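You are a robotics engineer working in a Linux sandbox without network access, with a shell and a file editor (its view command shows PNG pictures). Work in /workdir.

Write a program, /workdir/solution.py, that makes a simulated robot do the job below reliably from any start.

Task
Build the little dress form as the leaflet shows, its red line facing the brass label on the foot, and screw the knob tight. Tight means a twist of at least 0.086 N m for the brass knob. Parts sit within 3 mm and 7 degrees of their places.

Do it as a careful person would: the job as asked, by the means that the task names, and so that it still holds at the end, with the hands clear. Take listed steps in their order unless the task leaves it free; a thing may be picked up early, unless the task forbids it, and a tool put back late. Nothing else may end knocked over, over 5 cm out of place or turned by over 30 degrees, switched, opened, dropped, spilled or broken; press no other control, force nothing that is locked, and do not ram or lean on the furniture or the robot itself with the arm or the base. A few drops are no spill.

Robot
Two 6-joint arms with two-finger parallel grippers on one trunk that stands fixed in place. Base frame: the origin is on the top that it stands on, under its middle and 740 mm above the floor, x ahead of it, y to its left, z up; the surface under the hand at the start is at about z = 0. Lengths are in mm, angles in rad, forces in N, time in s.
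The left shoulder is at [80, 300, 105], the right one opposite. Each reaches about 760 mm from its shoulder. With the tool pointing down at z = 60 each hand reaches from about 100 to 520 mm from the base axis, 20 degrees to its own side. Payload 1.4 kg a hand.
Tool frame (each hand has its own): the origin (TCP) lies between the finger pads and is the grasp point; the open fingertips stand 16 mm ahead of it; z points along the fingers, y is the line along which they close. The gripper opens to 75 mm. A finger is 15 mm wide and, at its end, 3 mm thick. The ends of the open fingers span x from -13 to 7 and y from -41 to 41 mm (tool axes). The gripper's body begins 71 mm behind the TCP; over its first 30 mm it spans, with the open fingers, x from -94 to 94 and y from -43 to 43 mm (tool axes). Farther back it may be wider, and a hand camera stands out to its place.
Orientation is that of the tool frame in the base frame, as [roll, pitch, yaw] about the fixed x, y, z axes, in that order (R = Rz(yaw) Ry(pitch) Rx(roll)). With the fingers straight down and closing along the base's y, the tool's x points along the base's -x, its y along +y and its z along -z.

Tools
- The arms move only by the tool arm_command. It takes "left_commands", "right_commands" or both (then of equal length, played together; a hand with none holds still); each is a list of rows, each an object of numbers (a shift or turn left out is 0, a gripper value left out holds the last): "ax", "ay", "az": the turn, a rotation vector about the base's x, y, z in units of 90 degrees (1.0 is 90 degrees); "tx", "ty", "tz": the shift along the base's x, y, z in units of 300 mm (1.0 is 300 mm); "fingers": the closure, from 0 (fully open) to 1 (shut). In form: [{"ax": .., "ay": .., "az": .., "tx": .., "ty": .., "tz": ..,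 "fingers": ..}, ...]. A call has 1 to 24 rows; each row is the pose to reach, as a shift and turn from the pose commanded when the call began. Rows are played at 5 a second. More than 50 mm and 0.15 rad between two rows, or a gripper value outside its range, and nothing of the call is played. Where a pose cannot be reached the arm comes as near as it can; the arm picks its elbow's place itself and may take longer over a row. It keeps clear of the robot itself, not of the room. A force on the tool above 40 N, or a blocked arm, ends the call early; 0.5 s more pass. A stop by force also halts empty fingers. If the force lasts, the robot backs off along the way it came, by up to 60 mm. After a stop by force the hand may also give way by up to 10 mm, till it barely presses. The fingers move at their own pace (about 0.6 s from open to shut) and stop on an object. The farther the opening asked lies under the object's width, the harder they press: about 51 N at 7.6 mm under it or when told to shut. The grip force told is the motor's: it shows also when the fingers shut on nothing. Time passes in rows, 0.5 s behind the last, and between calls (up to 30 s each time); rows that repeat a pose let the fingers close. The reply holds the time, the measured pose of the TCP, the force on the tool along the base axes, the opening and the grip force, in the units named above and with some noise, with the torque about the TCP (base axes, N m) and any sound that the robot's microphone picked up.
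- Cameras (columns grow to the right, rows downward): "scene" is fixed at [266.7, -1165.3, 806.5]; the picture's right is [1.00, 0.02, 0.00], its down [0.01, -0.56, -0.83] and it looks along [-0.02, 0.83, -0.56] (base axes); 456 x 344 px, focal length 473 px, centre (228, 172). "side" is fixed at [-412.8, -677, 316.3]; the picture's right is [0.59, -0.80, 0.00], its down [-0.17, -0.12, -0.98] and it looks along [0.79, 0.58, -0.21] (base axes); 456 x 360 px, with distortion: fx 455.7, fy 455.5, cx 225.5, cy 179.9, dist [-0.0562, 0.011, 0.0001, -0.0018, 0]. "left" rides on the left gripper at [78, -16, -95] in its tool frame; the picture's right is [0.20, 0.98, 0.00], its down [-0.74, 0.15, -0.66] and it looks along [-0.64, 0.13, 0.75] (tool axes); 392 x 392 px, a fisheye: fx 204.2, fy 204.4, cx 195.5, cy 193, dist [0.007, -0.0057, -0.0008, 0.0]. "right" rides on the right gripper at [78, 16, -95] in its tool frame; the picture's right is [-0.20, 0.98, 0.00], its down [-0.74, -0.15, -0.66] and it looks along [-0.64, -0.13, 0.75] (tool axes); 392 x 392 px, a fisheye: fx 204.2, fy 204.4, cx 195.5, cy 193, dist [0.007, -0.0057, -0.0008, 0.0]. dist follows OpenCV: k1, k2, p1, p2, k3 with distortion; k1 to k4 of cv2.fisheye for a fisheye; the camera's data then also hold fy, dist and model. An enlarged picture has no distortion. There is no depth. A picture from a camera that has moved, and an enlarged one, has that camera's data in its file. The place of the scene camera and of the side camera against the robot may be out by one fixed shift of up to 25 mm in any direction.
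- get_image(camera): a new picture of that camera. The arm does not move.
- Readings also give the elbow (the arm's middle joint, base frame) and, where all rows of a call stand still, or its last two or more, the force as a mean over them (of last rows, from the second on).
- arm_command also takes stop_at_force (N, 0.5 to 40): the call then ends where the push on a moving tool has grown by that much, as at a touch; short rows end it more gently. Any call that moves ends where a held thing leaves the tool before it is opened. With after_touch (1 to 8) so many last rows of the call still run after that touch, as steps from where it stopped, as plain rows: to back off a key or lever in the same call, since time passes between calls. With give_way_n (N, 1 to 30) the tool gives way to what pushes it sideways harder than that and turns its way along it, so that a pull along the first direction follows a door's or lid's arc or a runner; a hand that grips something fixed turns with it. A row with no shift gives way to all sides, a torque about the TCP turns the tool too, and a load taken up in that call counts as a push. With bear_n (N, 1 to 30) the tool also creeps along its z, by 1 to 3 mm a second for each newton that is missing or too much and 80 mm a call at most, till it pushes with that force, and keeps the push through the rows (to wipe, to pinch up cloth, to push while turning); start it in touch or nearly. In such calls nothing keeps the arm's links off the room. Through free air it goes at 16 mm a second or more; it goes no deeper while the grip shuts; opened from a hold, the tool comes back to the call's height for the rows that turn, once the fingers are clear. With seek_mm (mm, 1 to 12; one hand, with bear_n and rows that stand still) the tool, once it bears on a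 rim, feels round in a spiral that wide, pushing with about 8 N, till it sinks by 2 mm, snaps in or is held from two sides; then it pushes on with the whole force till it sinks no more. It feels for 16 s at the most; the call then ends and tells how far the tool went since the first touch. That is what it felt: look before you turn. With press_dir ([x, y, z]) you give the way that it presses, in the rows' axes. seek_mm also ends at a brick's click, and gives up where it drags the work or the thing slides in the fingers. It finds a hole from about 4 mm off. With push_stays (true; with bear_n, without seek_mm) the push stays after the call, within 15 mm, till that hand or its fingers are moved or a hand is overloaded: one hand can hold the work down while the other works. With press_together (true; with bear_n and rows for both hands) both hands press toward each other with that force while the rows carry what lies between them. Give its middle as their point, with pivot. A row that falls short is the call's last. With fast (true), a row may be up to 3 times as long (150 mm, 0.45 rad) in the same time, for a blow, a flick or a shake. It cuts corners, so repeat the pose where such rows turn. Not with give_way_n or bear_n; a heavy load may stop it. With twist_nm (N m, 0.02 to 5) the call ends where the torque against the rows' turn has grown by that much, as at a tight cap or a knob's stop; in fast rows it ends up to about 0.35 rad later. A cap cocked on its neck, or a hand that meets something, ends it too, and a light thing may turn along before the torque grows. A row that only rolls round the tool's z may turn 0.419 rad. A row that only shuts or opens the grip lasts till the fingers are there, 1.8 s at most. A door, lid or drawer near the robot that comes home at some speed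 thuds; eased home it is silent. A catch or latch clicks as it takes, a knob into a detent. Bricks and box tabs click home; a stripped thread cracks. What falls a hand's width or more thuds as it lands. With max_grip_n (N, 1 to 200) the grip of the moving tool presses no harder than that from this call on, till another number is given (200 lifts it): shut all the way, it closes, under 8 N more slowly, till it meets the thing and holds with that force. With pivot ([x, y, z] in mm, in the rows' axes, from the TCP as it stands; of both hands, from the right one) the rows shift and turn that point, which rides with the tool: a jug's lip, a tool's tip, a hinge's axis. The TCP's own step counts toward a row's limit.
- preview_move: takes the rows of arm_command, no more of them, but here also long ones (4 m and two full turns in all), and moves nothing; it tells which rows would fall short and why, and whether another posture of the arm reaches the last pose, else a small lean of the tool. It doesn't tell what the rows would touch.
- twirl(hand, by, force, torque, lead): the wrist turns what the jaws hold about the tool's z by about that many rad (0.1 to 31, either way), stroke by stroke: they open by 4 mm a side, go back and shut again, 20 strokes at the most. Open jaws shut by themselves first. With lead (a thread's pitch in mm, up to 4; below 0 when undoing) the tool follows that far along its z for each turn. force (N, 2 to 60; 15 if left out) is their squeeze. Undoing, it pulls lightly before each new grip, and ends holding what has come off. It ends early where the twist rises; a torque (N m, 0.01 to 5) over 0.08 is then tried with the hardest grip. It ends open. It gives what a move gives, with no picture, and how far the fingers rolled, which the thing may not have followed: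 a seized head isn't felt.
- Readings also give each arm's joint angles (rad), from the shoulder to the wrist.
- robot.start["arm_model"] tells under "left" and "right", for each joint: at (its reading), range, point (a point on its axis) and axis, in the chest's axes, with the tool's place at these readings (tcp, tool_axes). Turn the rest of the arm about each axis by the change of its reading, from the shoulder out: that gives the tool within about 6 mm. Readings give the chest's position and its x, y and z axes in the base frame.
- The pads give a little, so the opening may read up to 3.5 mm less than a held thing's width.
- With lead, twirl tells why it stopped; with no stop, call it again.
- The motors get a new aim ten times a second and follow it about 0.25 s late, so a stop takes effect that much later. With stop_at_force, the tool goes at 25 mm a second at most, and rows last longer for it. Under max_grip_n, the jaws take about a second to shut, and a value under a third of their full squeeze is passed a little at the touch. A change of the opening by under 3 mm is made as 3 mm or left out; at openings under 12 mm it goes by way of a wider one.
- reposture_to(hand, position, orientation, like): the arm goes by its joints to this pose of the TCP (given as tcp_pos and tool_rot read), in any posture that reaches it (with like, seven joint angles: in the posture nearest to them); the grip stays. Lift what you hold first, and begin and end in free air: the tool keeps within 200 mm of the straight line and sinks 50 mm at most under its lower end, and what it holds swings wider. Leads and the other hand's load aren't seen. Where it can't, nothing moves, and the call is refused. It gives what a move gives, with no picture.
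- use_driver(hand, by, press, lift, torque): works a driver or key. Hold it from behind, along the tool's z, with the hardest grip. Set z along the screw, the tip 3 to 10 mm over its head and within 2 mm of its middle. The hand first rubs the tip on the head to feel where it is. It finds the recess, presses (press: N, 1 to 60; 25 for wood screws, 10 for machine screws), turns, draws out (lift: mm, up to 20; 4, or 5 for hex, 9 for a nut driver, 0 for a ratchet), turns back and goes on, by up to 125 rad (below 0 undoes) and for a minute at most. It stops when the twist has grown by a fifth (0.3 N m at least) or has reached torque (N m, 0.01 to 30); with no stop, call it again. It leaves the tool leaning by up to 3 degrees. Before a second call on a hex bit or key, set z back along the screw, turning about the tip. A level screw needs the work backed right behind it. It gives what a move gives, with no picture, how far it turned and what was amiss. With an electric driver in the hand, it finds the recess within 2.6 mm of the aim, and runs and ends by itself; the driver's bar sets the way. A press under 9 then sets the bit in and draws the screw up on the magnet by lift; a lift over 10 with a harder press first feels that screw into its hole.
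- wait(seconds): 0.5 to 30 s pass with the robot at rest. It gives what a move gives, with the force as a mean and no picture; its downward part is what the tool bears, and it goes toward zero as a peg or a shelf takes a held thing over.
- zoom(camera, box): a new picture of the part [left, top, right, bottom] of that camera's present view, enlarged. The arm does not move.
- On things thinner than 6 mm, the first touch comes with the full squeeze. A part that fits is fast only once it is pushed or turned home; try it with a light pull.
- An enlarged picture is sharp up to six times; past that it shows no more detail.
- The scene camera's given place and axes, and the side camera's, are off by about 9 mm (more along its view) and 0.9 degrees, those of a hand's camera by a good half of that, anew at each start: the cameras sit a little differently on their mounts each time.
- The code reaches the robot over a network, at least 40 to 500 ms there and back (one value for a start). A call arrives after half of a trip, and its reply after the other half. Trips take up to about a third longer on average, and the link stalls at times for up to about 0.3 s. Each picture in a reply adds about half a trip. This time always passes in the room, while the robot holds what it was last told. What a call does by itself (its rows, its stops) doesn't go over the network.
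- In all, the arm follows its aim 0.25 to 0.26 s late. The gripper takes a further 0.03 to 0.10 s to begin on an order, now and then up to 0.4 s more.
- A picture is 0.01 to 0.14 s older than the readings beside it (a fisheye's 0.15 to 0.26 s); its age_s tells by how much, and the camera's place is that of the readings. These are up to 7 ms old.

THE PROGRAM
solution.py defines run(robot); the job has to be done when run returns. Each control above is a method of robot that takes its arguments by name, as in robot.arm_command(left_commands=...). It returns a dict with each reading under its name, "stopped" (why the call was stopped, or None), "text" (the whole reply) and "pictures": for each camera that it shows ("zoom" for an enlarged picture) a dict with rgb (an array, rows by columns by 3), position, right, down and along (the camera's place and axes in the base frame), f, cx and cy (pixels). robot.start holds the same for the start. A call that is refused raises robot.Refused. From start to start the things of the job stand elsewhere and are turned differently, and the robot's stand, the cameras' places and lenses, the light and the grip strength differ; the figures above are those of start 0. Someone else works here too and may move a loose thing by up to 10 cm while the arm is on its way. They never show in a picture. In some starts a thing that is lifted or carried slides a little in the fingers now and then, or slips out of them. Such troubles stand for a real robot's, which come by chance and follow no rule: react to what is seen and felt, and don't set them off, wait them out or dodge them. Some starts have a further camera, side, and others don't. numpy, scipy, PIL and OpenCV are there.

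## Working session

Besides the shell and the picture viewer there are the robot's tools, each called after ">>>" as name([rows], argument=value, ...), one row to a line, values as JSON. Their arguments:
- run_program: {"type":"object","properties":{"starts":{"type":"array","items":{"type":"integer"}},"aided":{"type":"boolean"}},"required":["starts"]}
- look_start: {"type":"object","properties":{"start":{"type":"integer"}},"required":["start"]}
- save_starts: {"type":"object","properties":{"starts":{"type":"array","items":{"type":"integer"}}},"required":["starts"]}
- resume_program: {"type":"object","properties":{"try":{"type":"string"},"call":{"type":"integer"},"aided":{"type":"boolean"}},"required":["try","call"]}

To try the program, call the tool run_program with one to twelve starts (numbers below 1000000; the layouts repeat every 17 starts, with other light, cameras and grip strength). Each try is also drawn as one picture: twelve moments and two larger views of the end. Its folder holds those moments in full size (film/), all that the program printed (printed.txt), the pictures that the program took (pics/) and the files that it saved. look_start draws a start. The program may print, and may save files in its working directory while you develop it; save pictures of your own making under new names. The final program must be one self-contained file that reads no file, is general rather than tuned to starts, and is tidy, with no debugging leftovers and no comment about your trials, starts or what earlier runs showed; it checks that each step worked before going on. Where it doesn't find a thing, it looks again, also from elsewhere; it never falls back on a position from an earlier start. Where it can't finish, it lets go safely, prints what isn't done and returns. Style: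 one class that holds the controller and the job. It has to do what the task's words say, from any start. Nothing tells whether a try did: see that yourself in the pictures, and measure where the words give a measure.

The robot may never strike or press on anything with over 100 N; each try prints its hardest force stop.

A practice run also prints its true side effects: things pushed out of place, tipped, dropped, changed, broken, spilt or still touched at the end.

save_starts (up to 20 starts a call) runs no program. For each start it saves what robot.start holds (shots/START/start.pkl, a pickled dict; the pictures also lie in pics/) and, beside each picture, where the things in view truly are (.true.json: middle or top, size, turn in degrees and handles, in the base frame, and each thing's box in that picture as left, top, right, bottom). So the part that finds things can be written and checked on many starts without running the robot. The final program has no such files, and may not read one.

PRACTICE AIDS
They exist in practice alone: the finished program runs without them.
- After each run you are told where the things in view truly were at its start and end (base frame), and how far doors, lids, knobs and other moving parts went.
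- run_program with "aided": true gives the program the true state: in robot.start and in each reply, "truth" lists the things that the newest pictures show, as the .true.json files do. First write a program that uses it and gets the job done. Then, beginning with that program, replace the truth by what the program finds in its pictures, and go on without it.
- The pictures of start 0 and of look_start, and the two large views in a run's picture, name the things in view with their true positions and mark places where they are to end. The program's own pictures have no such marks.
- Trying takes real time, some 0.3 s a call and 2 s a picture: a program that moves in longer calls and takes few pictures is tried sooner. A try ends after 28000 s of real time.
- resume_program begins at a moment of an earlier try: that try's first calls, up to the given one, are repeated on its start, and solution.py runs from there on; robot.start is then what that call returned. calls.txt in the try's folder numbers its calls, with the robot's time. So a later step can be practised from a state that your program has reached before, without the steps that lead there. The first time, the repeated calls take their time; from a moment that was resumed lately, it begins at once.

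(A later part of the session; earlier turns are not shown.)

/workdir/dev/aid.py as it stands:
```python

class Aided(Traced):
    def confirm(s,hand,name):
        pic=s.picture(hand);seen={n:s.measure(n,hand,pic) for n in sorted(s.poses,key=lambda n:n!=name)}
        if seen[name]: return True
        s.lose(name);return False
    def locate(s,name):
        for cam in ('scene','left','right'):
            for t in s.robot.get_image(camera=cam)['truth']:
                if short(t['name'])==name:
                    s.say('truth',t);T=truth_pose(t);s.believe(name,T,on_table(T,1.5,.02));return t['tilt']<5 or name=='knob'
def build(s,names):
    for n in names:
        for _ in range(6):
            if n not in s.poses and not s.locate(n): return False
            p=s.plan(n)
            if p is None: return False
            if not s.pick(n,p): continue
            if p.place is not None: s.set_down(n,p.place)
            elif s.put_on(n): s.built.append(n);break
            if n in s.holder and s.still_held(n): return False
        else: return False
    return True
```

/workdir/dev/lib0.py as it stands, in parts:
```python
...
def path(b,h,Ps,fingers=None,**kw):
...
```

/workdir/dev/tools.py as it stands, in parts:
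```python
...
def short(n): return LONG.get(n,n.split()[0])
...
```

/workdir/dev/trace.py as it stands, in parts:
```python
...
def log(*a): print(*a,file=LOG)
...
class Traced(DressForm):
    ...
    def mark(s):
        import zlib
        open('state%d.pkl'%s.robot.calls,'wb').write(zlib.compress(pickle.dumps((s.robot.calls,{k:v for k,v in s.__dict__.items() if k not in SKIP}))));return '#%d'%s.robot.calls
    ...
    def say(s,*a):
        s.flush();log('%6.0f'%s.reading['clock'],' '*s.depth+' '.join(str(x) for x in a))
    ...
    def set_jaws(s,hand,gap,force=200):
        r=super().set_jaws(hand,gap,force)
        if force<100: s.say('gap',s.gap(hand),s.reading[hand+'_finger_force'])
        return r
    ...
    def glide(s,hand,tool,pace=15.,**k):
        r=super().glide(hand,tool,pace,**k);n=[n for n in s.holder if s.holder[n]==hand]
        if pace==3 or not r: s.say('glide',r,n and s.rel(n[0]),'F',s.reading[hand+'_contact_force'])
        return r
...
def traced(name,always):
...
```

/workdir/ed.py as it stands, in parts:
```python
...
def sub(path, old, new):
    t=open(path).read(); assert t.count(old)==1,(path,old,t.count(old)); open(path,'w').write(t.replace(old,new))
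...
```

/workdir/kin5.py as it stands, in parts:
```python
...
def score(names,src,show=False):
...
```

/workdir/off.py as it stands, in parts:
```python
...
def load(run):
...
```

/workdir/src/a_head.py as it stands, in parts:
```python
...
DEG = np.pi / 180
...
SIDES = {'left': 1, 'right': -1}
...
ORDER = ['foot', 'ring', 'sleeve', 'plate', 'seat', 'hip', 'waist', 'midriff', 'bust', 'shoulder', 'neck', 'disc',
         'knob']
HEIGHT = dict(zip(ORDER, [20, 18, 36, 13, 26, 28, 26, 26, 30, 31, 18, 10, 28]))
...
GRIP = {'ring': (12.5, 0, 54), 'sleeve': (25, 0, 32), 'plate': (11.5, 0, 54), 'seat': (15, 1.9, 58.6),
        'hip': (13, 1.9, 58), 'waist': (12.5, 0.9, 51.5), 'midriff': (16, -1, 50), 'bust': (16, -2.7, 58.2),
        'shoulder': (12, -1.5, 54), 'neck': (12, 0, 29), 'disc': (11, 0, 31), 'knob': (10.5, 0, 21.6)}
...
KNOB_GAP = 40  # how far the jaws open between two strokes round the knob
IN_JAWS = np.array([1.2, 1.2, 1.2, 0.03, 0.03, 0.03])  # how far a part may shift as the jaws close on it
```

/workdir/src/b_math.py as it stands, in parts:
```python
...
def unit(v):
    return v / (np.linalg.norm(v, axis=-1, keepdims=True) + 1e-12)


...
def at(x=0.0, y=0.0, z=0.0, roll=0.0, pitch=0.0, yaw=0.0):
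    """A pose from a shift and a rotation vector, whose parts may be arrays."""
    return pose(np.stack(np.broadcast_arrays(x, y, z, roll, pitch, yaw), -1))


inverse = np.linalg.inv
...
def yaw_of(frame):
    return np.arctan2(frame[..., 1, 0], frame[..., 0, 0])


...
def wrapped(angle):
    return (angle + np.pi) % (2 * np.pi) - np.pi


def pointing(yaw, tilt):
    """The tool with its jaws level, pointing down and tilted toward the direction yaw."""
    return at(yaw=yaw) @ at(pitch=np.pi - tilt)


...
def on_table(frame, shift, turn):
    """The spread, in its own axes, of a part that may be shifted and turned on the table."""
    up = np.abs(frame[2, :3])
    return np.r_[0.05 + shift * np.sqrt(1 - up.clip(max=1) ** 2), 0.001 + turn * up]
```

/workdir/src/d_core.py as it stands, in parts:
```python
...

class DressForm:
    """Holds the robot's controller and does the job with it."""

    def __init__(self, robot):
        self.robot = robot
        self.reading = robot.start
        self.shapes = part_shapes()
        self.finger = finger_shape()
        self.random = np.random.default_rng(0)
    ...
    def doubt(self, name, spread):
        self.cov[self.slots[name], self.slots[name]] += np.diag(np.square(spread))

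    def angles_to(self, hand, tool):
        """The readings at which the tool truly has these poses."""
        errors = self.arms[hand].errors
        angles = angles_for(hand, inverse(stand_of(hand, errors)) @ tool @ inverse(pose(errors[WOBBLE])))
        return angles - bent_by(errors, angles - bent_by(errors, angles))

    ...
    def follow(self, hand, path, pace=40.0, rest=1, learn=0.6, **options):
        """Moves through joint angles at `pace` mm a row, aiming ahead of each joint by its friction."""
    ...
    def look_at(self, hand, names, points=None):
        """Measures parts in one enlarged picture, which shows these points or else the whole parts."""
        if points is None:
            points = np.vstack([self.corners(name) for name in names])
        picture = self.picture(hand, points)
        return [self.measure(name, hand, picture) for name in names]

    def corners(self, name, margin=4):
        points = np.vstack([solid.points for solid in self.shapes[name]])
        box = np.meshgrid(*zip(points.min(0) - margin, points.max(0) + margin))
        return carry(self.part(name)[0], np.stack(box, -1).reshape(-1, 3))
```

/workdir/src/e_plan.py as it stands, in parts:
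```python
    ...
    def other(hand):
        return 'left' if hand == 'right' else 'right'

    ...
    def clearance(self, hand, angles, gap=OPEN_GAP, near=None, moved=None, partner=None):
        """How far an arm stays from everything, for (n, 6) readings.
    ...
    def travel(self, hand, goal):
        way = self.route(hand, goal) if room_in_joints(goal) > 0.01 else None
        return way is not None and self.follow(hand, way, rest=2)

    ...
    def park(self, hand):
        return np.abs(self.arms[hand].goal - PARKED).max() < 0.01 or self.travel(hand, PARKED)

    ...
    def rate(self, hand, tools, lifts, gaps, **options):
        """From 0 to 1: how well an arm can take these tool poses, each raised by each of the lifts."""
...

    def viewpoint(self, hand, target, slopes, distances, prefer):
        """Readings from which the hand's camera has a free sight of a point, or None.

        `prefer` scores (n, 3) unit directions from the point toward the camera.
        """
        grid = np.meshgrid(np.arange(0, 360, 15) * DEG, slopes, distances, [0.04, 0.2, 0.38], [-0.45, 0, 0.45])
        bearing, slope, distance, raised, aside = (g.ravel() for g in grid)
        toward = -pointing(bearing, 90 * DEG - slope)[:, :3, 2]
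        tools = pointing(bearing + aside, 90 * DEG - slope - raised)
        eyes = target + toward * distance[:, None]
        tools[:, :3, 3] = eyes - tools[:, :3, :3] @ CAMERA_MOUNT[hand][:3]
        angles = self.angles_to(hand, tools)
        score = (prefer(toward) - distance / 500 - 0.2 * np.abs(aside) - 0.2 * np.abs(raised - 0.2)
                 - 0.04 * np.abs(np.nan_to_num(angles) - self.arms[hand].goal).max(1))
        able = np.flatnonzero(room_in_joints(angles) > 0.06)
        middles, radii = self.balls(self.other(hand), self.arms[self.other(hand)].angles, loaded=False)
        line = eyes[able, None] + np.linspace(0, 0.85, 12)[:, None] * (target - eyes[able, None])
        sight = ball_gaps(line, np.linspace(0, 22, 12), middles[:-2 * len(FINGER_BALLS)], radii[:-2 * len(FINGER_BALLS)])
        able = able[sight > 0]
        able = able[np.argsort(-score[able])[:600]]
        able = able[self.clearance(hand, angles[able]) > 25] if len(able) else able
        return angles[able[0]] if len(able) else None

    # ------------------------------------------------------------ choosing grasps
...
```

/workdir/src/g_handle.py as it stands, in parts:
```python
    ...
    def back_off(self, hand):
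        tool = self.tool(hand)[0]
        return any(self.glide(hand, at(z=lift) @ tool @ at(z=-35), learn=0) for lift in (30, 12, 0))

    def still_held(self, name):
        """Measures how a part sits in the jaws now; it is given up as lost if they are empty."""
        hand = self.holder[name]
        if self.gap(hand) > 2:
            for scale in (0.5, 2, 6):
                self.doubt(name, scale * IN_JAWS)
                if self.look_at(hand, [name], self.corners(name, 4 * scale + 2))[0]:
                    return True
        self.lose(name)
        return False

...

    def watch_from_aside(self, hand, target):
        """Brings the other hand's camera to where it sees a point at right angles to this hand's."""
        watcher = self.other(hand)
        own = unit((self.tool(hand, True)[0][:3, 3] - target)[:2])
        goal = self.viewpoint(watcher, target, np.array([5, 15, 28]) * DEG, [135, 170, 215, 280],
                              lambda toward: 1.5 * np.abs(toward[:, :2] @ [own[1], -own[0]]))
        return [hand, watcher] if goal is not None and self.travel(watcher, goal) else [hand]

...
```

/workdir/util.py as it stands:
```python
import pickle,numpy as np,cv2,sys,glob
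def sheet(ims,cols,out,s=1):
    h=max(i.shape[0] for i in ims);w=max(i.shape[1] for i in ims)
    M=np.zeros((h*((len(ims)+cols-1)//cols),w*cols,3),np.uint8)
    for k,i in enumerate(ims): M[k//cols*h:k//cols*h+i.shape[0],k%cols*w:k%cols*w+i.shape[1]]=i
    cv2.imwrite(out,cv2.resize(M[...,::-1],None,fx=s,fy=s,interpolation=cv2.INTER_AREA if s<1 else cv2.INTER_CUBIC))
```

```bash
cd /workdir; cat ed.py; cat > src/h_job.py <<'E'

    # ------------------------------------------------------------ screwing the knob

    def longest_stroke(self):
        """The hand, and its tool's poses against the upright knob, for the longest clockwise swing round it."""
        strokes = []
        for hand in SIDES:
            for tilt in (80, 70, 90):
                tools = at(z=GRIP['knob'][0]) @ pointing(np.arange(180, -180, -5) * DEG, tilt * DEG) @ at(z=-9)
                able = self.rate(hand, at(*self.poses['knob'][:3, 3]) @ tools, [-5, 5], KNOB_GAP,
                                 near=['shoulder', 'neck', 'disc'], moved='knob') > 0.5
                ends = np.flatnonzero(np.diff(np.r_[0, able, 0])).reshape(-1, 2)
                strokes += [(hand, tools[first:last]) for first, last in ends]
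        hand, tools = max(strokes, key=lambda stroke: len(stroke[1]), default=(None, ()))
        require(len(tools) > 11, 'neither hand can turn the knob')
        spare = max(2, (len(tools) - 19) // 2)
        return hand, tools[spare:-spare]

    def knob_gap(self, hands):
        """Measures the top of the stack; returns the gap under the knob."""
        for spread in (0.5, 2, 5):
            for name in ORDER[-4:]:
                self.doubt(name, [spread, spread, spread / (1 if name == 'knob' else 10), 0.004, 0.004, 0.03])
            points = np.vstack([self.corners('knob'), self.corners('neck')])
            if any([all(self.look_at(hand, ['disc', 'neck', 'knob'], points)) for hand in hands]):
                return (inverse(self.poses['disc']) @ self.poses['knob'])[2, 3] - HEIGHT['disc']
        raise Unfinished('the knob is not seen on its stud')

    def swing(self, hand, tools, pace=30, **options):
        """Moves a tool through poses that are given against the knob."""
        return self.follow(hand, list(self.angles_to(hand, at(*self.poses['knob'][:3, 3]) @ tools)), pace, **options)

    def screw(self, hand, tools):
        """Turns the knob stroke by stroke, until it is down on the disc and has twice resisted the twist."""
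        knob, middle = at(*self.poses['knob'][:3, 3]), len(tools) // 2
        self.set_jaws(hand, KNOB_GAP)
        require(self.park(self.other(hand)) and self.reach_for(hand, knob @ tools[middle]), 'no way to the knob')
        self.knob_gap([hand])
        self.glide(hand, at(*self.poses['knob'][:3, 3]) @ tools[middle])
        hands = self.watch_from_aside(hand, knob[:3, 3], self.angles_to(hand, knob @ tools[::3]))
        lead = at(z=np.linspace(0, -0.3, len(tools)))
        reached, resisted = middle, 0
        for _ in range(900 * 5 // len(tools) // 5):
            self.swing(hand, tools[reached::-1], 45)
            gap = self.knob_gap(hands)
            self.swing(hand, tools[:1], 4)
            self.set_jaws(hand, 0, 30)
            if self.swing(hand, lead @ tools, learn=0, twist_nm=TWIST):
                reached, resisted = len(tools) - 1, 0
            else:
                turned = np.abs(self.angles_to(hand, knob @ tools) - self.arms[hand].angles).sum(1).argmin()
                reached, resisted = max(0, turned - 3), resisted + (gap < 1)
                self.swing(hand, tools[reached:turned + 1][::-1], learn=0)
            self.set_jaws(hand, KNOB_GAP)
            if resisted == 2:
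                return self.swing(hand, tools[np.linspace(reached, middle, 5).astype(int)])
        raise Unfinished('the knob does not get tight')

    def twists(self, hand):
        """Measures the whole stack; returns by how much each keyed part is turned against the foot."""
        self.doubt('foot', on_table(self.poses['foot'], 1, 0.04))
        for name in KEYED:
            self.doubt(name, [0.6, 0.6, 0.05, 0.002, 0.002, 0.1])
        for names in (['foot', 'ring', 'sleeve'], KEYED[:3], KEYED[3:5], KEYED[5:]):
            self.look_at(hand, names)
        turns = np.array([yaw_of(inverse(self.poses['foot']) @ self.poses[name]) for name in KEYED])
        return wrapped(2 * turns) / 2

    def straighten(self, hand, tools):
        """Screwing twists the stack by the play of its tenons; rocking the knob less and less takes that out."""
        foot, watcher, middle = self.poses['foot'], self.other(hand), tools[len(tools) // 2]
        rocked = self.angles_to(hand, at(*self.poses['knob'][:3, 3]) @ tools[::3])

        def shows_turns(toward):
            x, y = unit(toward[:, :2] @ foot[:2, :2]).T
            return np.abs(x * y) * 2 + (y < -0.4)

        view = self.viewpoint(watcher, (foot @ at(z=130))[:3, 3], np.array([10, 22, 35]) * DEG, [220, 270, 330],
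                              shows_turns, rocked)
        require(view is not None and self.travel(watcher, view), 'the stack cannot be seen for the last check')
        for _ in range(5):
            turns = self.twists(watcher)
            if np.abs(turns).max() < 4 * DEG:
                return
            self.knob_gap([hand, watcher])
            self.swing(hand, middle[None], 4)
            self.set_jaws(hand, 0, 10)
            stops = np.array([turns[-1], 13 * DEG, -9 * DEG, 4.5 * DEG, 0]) - turns[-1]
            for first, last in zip(stops, stops[1:]):
                self.swing(hand, at(yaw=np.linspace(first, last, 8)[1:]) @ middle, learn=0)
            self.set_jaws(hand, KNOB_GAP)
            self.swing(hand, at(yaw=np.linspace(stops[-1], 0, 5)) @ middle)
        raise Unfinished('the sections are not in line')
E
python - <<'E'
from ed import *
sub(A,"PEG = {","KEYED = ORDER[3:10]\nPEG = {")
sub(A,"IN_JAWS =","TWIST = 0.15  # N m at which a stroke ends: well over tight, and too little to turn the foot\nIN_JAWS =")
sub(D,"class DressForm:","""class Unfinished(Exception):
    \"\"\"The job cannot go on; the message tells why.\"\"\"


def require(condition, trouble):
    if not condition:
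        raise Unfinished(trouble)


class DressForm:""")
sub(E,"def viewpoint(self, hand, target, slopes, distances, prefer):","def viewpoint(self, hand, target, slopes, distances, prefer, partners=()):")
sub(E,"`prefer` scores (n, 3) unit directions from the point toward the camera.","`prefer` scores (n, 3) unit directions from the point toward the camera, and `partners` are\n        postures that the other arm is yet to take.")
sub(E,"""        able = able[np.argsort(-score[able])[:600]]
        able = able[self.clearance(hand, angles[able]) > 25] if len(able) else able
""","""        able = able[np.argsort(-score[able])[:600]]
        for partner in (None, *partners):
            able = able[self.clearance(hand, angles[able], partner=partner) > 25] if len(able) else able
""")
sub(G,"def watch_from_aside(self, hand, target):","def watch_from_aside(self, hand, target, postures=()):")
sub(G,"lambda toward: 1.5 * np.abs(toward[:, :2] @ [own[1], -own[0]]))","lambda toward: 1.5 * np.abs(toward[:, :2] @ [own[1], -own[0]]), postures)")
sub(G,"    def still_held(","""    def reach_for(self, hand, tool):
        return any(self.travel(hand, self.angles_to(hand, at(z=lift) @ tool @ at(z=-35))) for lift in (30, 12, 0))

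    def still_held(""")
E
cat >> dev/trace.py <<'E'
def logged(name,fmt):
    f=getattr(DressForm,name)
    def g(s,*a,**k):
        r=f(s,*a,**k);x=fmt(s,r,a,k)
        if x: s.say(name,*x)
        return r
    setattr(Traced,name,g)
logged('knob_gap',lambda s,r,a,k:['%.2f'%r,s.poses['knob'][:3,3],len(a[0])])
logged('twists',lambda s,r,a,k:[r/DEG,'foot %.1f'%(yaw_of(s.poses['foot'])/DEG),(inverse(s.poses['foot'])@s.poses['shoulder'])[:2,3]])
logged('swing',lambda s,r,a,k:'twist_nm' in k and [r,s.reading[a[0]+'_wrist_torque'],s.reading[a[0]+'_contact_force'],s.mark()])
traced('straighten',True)
E
cat > dev/k4.py <<'E'
def tr(s):
    T={short(t['name']):t for t in s.robot.get_image(camera='scene')['truth']}
    s.say('TRUE foot',T['foot']['yaw'],T['foot']['centre'],[(T[n]['yaw']-T['foot']['yaw']+90)%180-90 for n in KEYED],'knob',(T['knob']['yaw']-T['shoulder']['yaw'])%360,T['knob']['centre'])
class K(Aided):
    def twists(s,h): r=super().twists(h);tr(s);return r
def run(robot):
    s=K(robot);hand,tools=s.longest_stroke();s.say(hand,len(tools));s.screw(hand,tools);s.straighten(hand,tools);s.back_off(hand)
    for h in SIDES: s.park(h)
    tr(s)
E
./lg 27 0 | tail -5; ./mkr 27 0 583 dev/tools.py dev/trace.py dev/aid.py dev/k4.py
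```

```text
import re
def sub(path, old, new):
    t=open(path).read(); assert t.count(old)==1,(path,old,t.count(old)); open(path,'w').write(t.replace(old,new))
def method(path,name,new):
    t=open(path).read()
    m=re.search(r'    def %s\(.*?(?=\n    def |\n    @static|\n    # ---|\Z)'%name,t,re.S);assert m,name
    open(path,'w').write(t[:m.start()]+(new.strip('\n')+'\n' if new else '')+t[m.end()+(not new):])
A,B,C,D,E,F,G,H='src/a_head.py src/b_math.py src/c_shape.py src/d_core.py src/e_plan.py src/f_find.py src/g_handle.py src/h_job.py'.split()
   864  press (3, 2)  7.3 [ 0.54  0.55  7.06  0.01 -0.12 -0.18] F [1.7, 0.0, 2.4]
   866  press (3, 3)  0.7 [ 0.13  0.51  6.58 -0.36 -1.41 -0.16] F [1.0, 0.5, 3.0]
   870  before [ 0.13  0.51  6.58 -0.36 -1.41 -0.16]
   870  seated True [ 0.01  0.16  6.36 -0.17  0.01  1.17]
   870 built ['foot', 'ring', 'sleeve', 'plate', 'seat', 'hip', 'waist', 'midriff', 'bust', 'shoulder', 'neck', 'disc', 'knob
```

>>> resume_program(try="027_start0", call=583, aided=true)

```text
start 0: the program ran to its end; ended at 1369 s after 226 calls; force stops 0; side effects: none; picture: runs/032_start0/film.png
truly, at the start (base frame, mm): iron foot middle [349.0, -125.0, 42.0], turned 43.0 degrees; felt ring middle [518.0, -171.0, 9.0], turned -58.0 degrees; turned sleeve middle [225.0, -64.0, 18.0], turned 122.0 degrees; oval plate middle [243.0, 67.0, 11.0], turned -122.0 degrees; seat section middle [385.0, 365.0, 18.0], turned 20.0 degrees; hip section middle [407.0, -287.0, 19.0], turned 139.0 degrees; waist section middle [551.0, -76.0, 18.0], turned 98.0 degrees; midriff section middle [185.0, -246.0, 18.0], turned 168.0 degrees; bust section middle [465.0, 114.0, 20.0], turned -89.0 degrees; shoulder section middle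 [197.0, -402.0, 36.0], turned -118.0 degrees; neck section middle [334.0, 228.0, 9.0], turned 90.0 degrees; neck disc middle [510.0, 232.0, 5.0], turned 18.0 degrees; brass knob middle [377.0, -394.0, 11.0], turned -67.0 degrees; leaflet middle [655.0, 259.0, 133.0], turned -91.0 degrees; figure card middle [667.0, -283.0, 120.0], turned -93.0 degrees
truly, at the end (base frame, mm): iron foot middle [349.0, -125.0, 42.0], turned 42.0 degrees; felt ring middle [350.0, -125.0, 29.0], turned -45.0 degrees; turned sleeve middle [350.0, -125.0, 56.0], turned 129.0 degrees; oval plate middle [349.0, -124.0, 85.0], turned -138.0 degrees; seat section middle [348.0, -123.0, 104.0], turned 43.0 degrees; hip section middle [348.0, -123.0, 131.0], turned 40.0 degrees; waist section middle [348.0, -123.0, 158.0], turned 41.0 degrees; midriff section middle [349.0, -125.0, 184.0], turned 40.0 degrees; bust section middle [350.0, -126.0, 212.0], turned 40.0 degrees; shoulder section middle [350.0, -126.0, 258.0], turned 42.0 degrees; neck section middle [349.0, -124.0, 262.0], turned 50.0 degrees; neck disc middle [348.0, -124.0, 276.0], turned -36.0 degrees; brass knob middle [349.0, -124.0, 295.0], turned -179.0 degrees
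```

```bash
cd /workdir; ./lg 32 0 | head -12; echo ...; W=200 ./lg 32 0 | tail -32
```

```text
   870 left 20
   870 screw left #583
   877  knob_gap 6.01 [ 348.28 -125.09  287.67] 1
   887  knob_gap 5.96 [ 347.34 -125.27  287.5 ] 2
   892  gap 21.1 30.5
   897  swing True [-0.06, 0.05, 0.04] [-2.3, 1.7, 0.0] #595
   904  knob_gap 5.77 [ 347.46 -125.06  287.26] 2
   908  gap 21.1 30.0
   914  swing True [-0.11, -0.01, 0.06] [-2.7, 0.9, 0.2] #602
   920  knob_gap 5.46 [ 347.49 -124.57  286.84] 2
   926  gap 21.1 30.4
   931  swing True [-0.07, -0.04, 0.05] [-2.0, 0.3, 0.7] #609
...
  1208  swing True [-0.02, -0.07, 0.08] [-2.4, 1.3, -0.5] #728
  1215  knob_gap 1.11 [ 347.25 -123.8   281.94] 2
  1220  gap 20.8 26.6
  1224  swing True [-0.02, -0.03, 0.05] [-2.4, 1.6, 0.2] #735
  1231  knob_gap 0.85 [ 347.3  -123.83  281.67] 2
  1236  gap 20.8 29.1
  1241  swing True [-0.07, -0.01, 0.07] [-1.6, 1.5, -0.6] #742
  1247  knob_gap 0.64 [ 347.3  -123.6   281.45] 2
  1252  gap 20.8 30.3
  1259  swing True [0.0, -0.05, 0.01] [-1.6, 1.4, 0.2] #749
  1266  knob_gap 0.36 [ 347.36 -123.66  281.15] 2
  1270  gap 21.1 29.9
  1279  swing True [-0.02, 0.05, 0.3] [-2.3, 1.0, 0.3] #756
  1285  knob_gap 0.28 [ 346.85 -123.79  281.05] 2
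  1290  gap 20.8 30.0
  1298  swing True [-0.05, 0.0, 0.24] [-2.5, 0.6, 1.0] #763
  1304  knob_gap 0.21 [ 346.91 -123.76  280.99] 2
  1309  gap 21.4 27.8
  1312  STOPPED stopped in row 9 (left hand): the torque grew by the amount asked; the commanded pose is now the measured one
  1313  swing False [-0.03, 0.03, 0.13] [0.2, -0.4, -0.7] #771
  1318  knob_gap 0.23 [ 346.74 -124.14  280.94] 2
  1322  gap 21.1 30.1
  1326  STOPPED stopped in row 11 (left hand): the torque grew by the amount asked; the commanded pose is now the measured one
  1327  swing False [-0.07, 0.03, 0.2] [0.0, 0.1, 0.5] #780
  1332 straighten left #783
  1335  twists [ -2.81  -5.46  -7.8  -10.01 -11.99 -14.63 -16.65] foot 42.7 [-1.7   0.21]
  1335  TRUE foot 42.0 [349.0, -125.0, 42.0] [-3.0, -6.0, -8.0, -10.0, -13.0, -15.0, -17.0] knob 140.0 [350.0, -125.0, 295.0]
  1335  knob_gap 0.24 [ 348.13 -125.56  281.49] 2
  1342  gap 21.4 13.7
  1354  twists [ 0.08  0.65 -1.29 -0.4  -1.65 -1.47 -0.03] foot 42.7 [-1.59  1.39]
  1354  TRUE foot 42.0 [349.0, -125.0, 42.0] [0.0, 1.0, -2.0, -1.0, -2.0, -2.0, 0.0] knob 139.0 [349.0, -124.0, 295.0]
  1368 TRUE foot 42.0 [349.0, -125.0, 42.0] [0.0, 1.0, -2.0, -1.0, -2.0, -2.0, 0.0] knob 139.0 [349.0, -124.0, 295.0]
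```

```bash
cd /workdir; python - <<'E'
from ed import *
sub(A,"TWIST = 0.15  # N m at which a stroke ends: well over tight, and too little to turn the foot","TWIST = 0.1  # N m beyond the joints' friction that end a stroke: over tight, and too little to turn the foot")
sub(H,"""            if self.swing(hand, lead @ tools, learn=0, twist_nm=TWIST):
                reached, resisted = len(tools) - 1, 0
""","""            if self.swing(hand, lead @ tools, learn=0, twist_nm=TWIST) and self.reading[hand + '_wrist_torque'][2] < 0.18:
                reached, resisted = len(tools) - 1, 0
""")
sub(H,"range(900 * 5 // len(tools) // 5)","range(900 // len(tools))")
E
cat sim.py; cat sh.py; ls runs | head -40 | tr '\n' ' '; ls shots | tr '\n' ' '; python - <<'E'
import pickle
d=pickle.load(open('/workdir/runs/007_start3/log.pkl','rb')) if __import__('os').path.exists('/workdir/runs/007_start3/log.pkl') else None
print(type(d), d and len(d))
E
cat maps.py | head -30
```

```text
import pickle,json,glob,sys,time
exec(''.join(open(f).read() for f in sorted(glob.glob('src/[a-z]_*.py'))));exec(open('dev/tools.py').read())
def truth(k):
    T={}
    for f in glob.glob(f'shots/{k}/pics/*.true.json'):
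        for t in json.load(open(f))['things']: T[t['name']]=t
    return list(T.values())
def fake(k):
    st=pickle.load(open(f'shots/{k}/start.pkl','rb'));st['truth']=truth(k)
    s=DressForm(Record(start=st));aided_init(s);aided_cards(s)
    return s
import sys,glob,cv2
from util import sheet
ims=[];d=None
for a in sys.argv[1:]:
    if '_' in a: d='runs/%03d_start%s'%(int(a.split('_')[0]),a.split('_')[1])
    else: ims.append(cv2.imread('%s/p%03d.jpg'%(d,int(a)))[...,::-1])
sheet(ims,min(3,len(ims)) if len(ims)!=4 else 2,'v/a.png',0.66 if len(ims)>2 else 1)
002_start0 003_start0 004_start0 005_start0 006_start0 007_start1 007_start11 007_start15 007_start2 007_start4 007_start9 008_start13 008_start14 008_start8 009_start0 010_start0 011_start0 012_start0 013_start2 014_start2 015_start2 016_start2 017_start2 018_start0 018_start2 019_start2 020_start2 021_start2 022_start0 022_start2 022_start3 022_start7 023_start2 023_start3 023_start7 024_start0 024_start2 024_start4 024_start5 025_start0 0 1 10 11 12 13 14 15 16 2 3 4 5 6 7 8 9 <class 'NoneType'> None
from sim import *
ims=[]
for k in range(17):
    s=fake(k);im=np.full((420,560,3),255,np.uint8)
    P=lambda p:(int(280-p[1]*.5),int(390-p[0]*.5))
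    for n,T in s.poses.items():
        pts=carry(T,s.shapes[n][0].points)[:,:2];h=ConvexHull(pts)
        cv2.polylines(im,[np.array([P(p) for p in pts[h.vertices]])],True,(0,0,0),1,cv2.LINE_AA)
        cv2.putText(im,n[:4],P(T[:3,3]),0,.35,(200,0,0),1,cv2.LINE_AA)
        if n not in ROUND: cv2.line(im,P(T[:3,3]),P(carry(T,np.array([[0,-30.,0]]))[0]),(255,0,0),1)
    for f,lo,hi in s.cards: cv2.line(im,P((f,lo)),P((f,hi)),(0,0,255),2)
    for g in (1,-1): cv2.circle(im,P((60,300*g)),25,(0,120,0),1)
    cv2.putText(im,str(k),(10,30),0,1,(0,0,0),2);cv2.rectangle(im,(0,0),(559,419),(0,0,0))
    ims.append(im)
from util import sheet
sheet(ims[:9],3,'v/maps0.png');sheet(ims[9:],3,'v/maps1.png')
```

View /workdir/v/maps0.png

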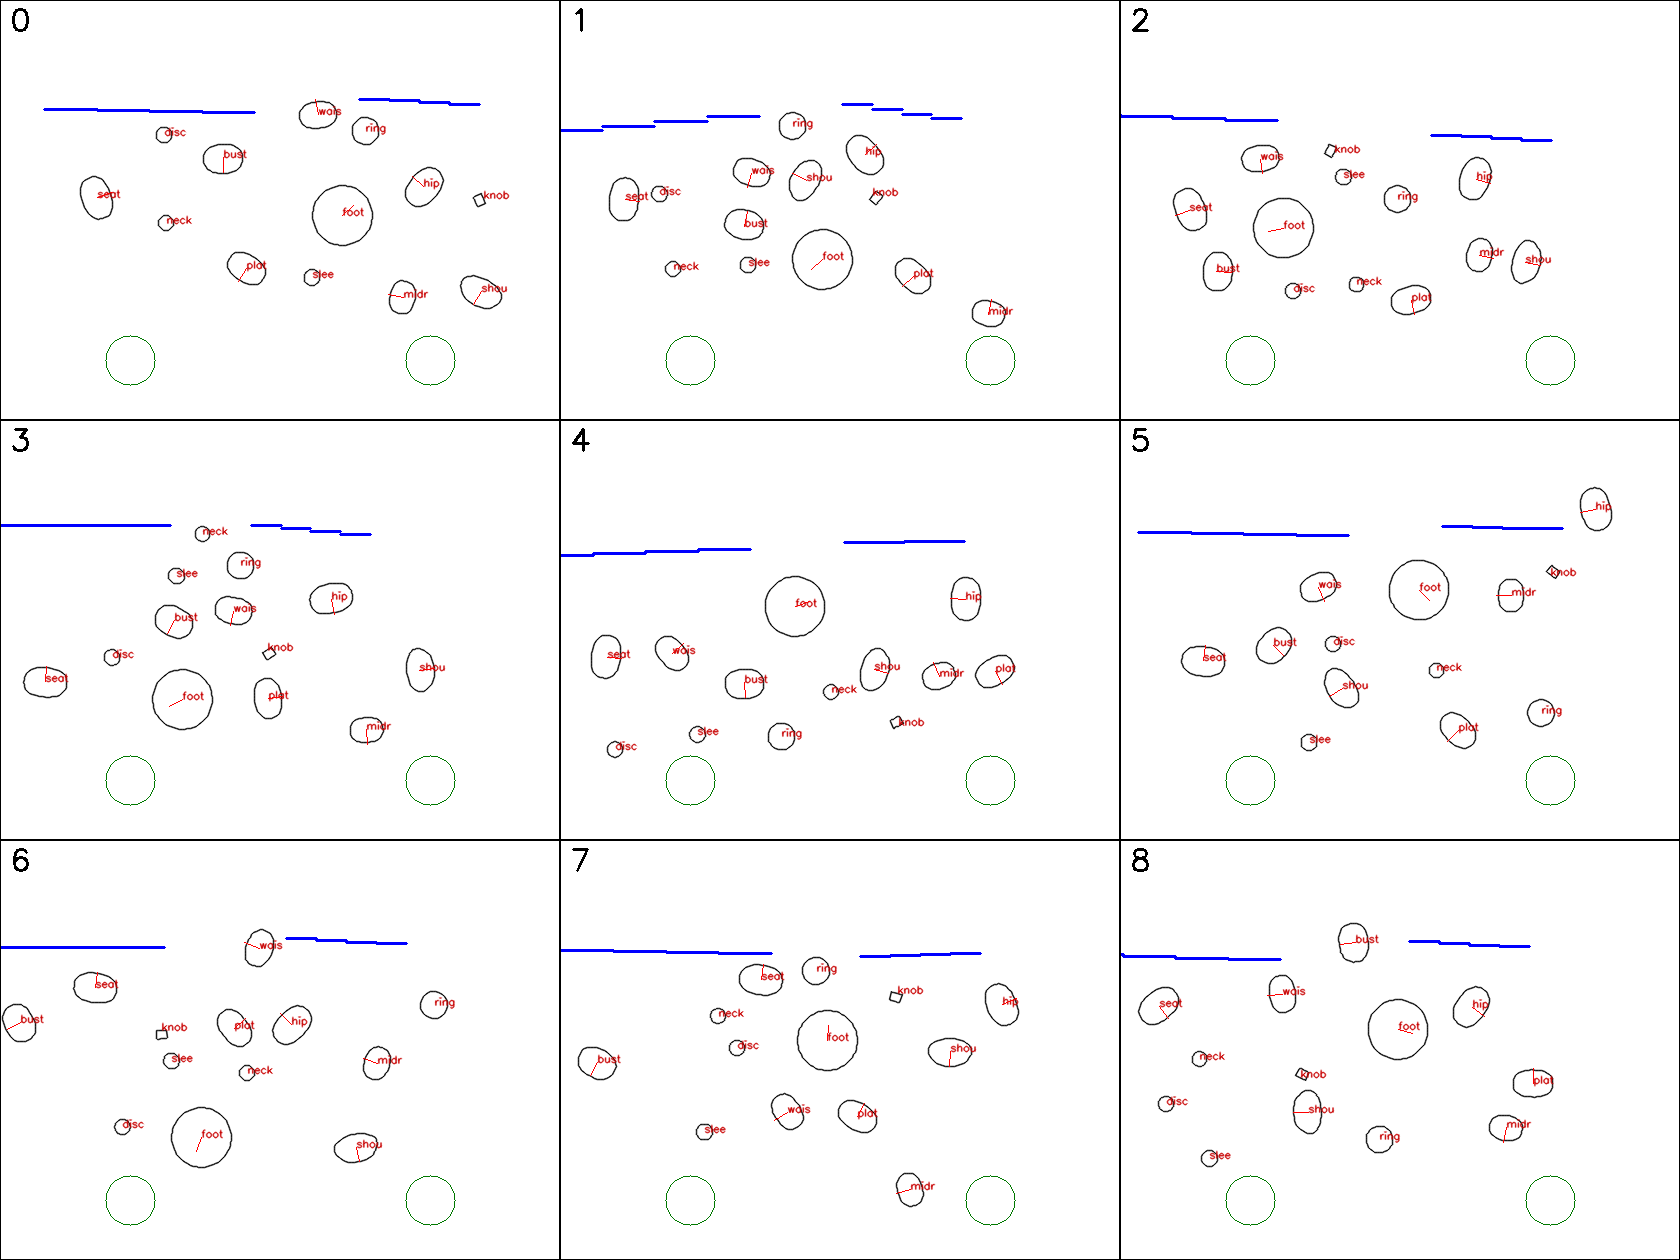

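```bash
cd /workdir; python sh.py 24_4 1 2 3 4 5 6; cat util.py | head -20
```

```text
import pickle,numpy as np,cv2,sys,glob
def sheet(ims,cols,out,s=1):
    h=max(i.shape[0] for i in ims);w=max(i.shape[1] for i in ims)
    M=np.zeros((h*((len(ims)+cols-1)//cols),w*cols,3),np.uint8)
    for k,i in enumerate(ims): M[k//cols*h:k//cols*h+i.shape[0],k%cols*w:k%cols*w+i.shape[1]]=i
    cv2.imwrite(out,cv2.resize(M[...,::-1],None,fx=s,fy=s,interpolation=cv2.INTER_AREA if s<1 else cv2.INTER_CUBIC))
```

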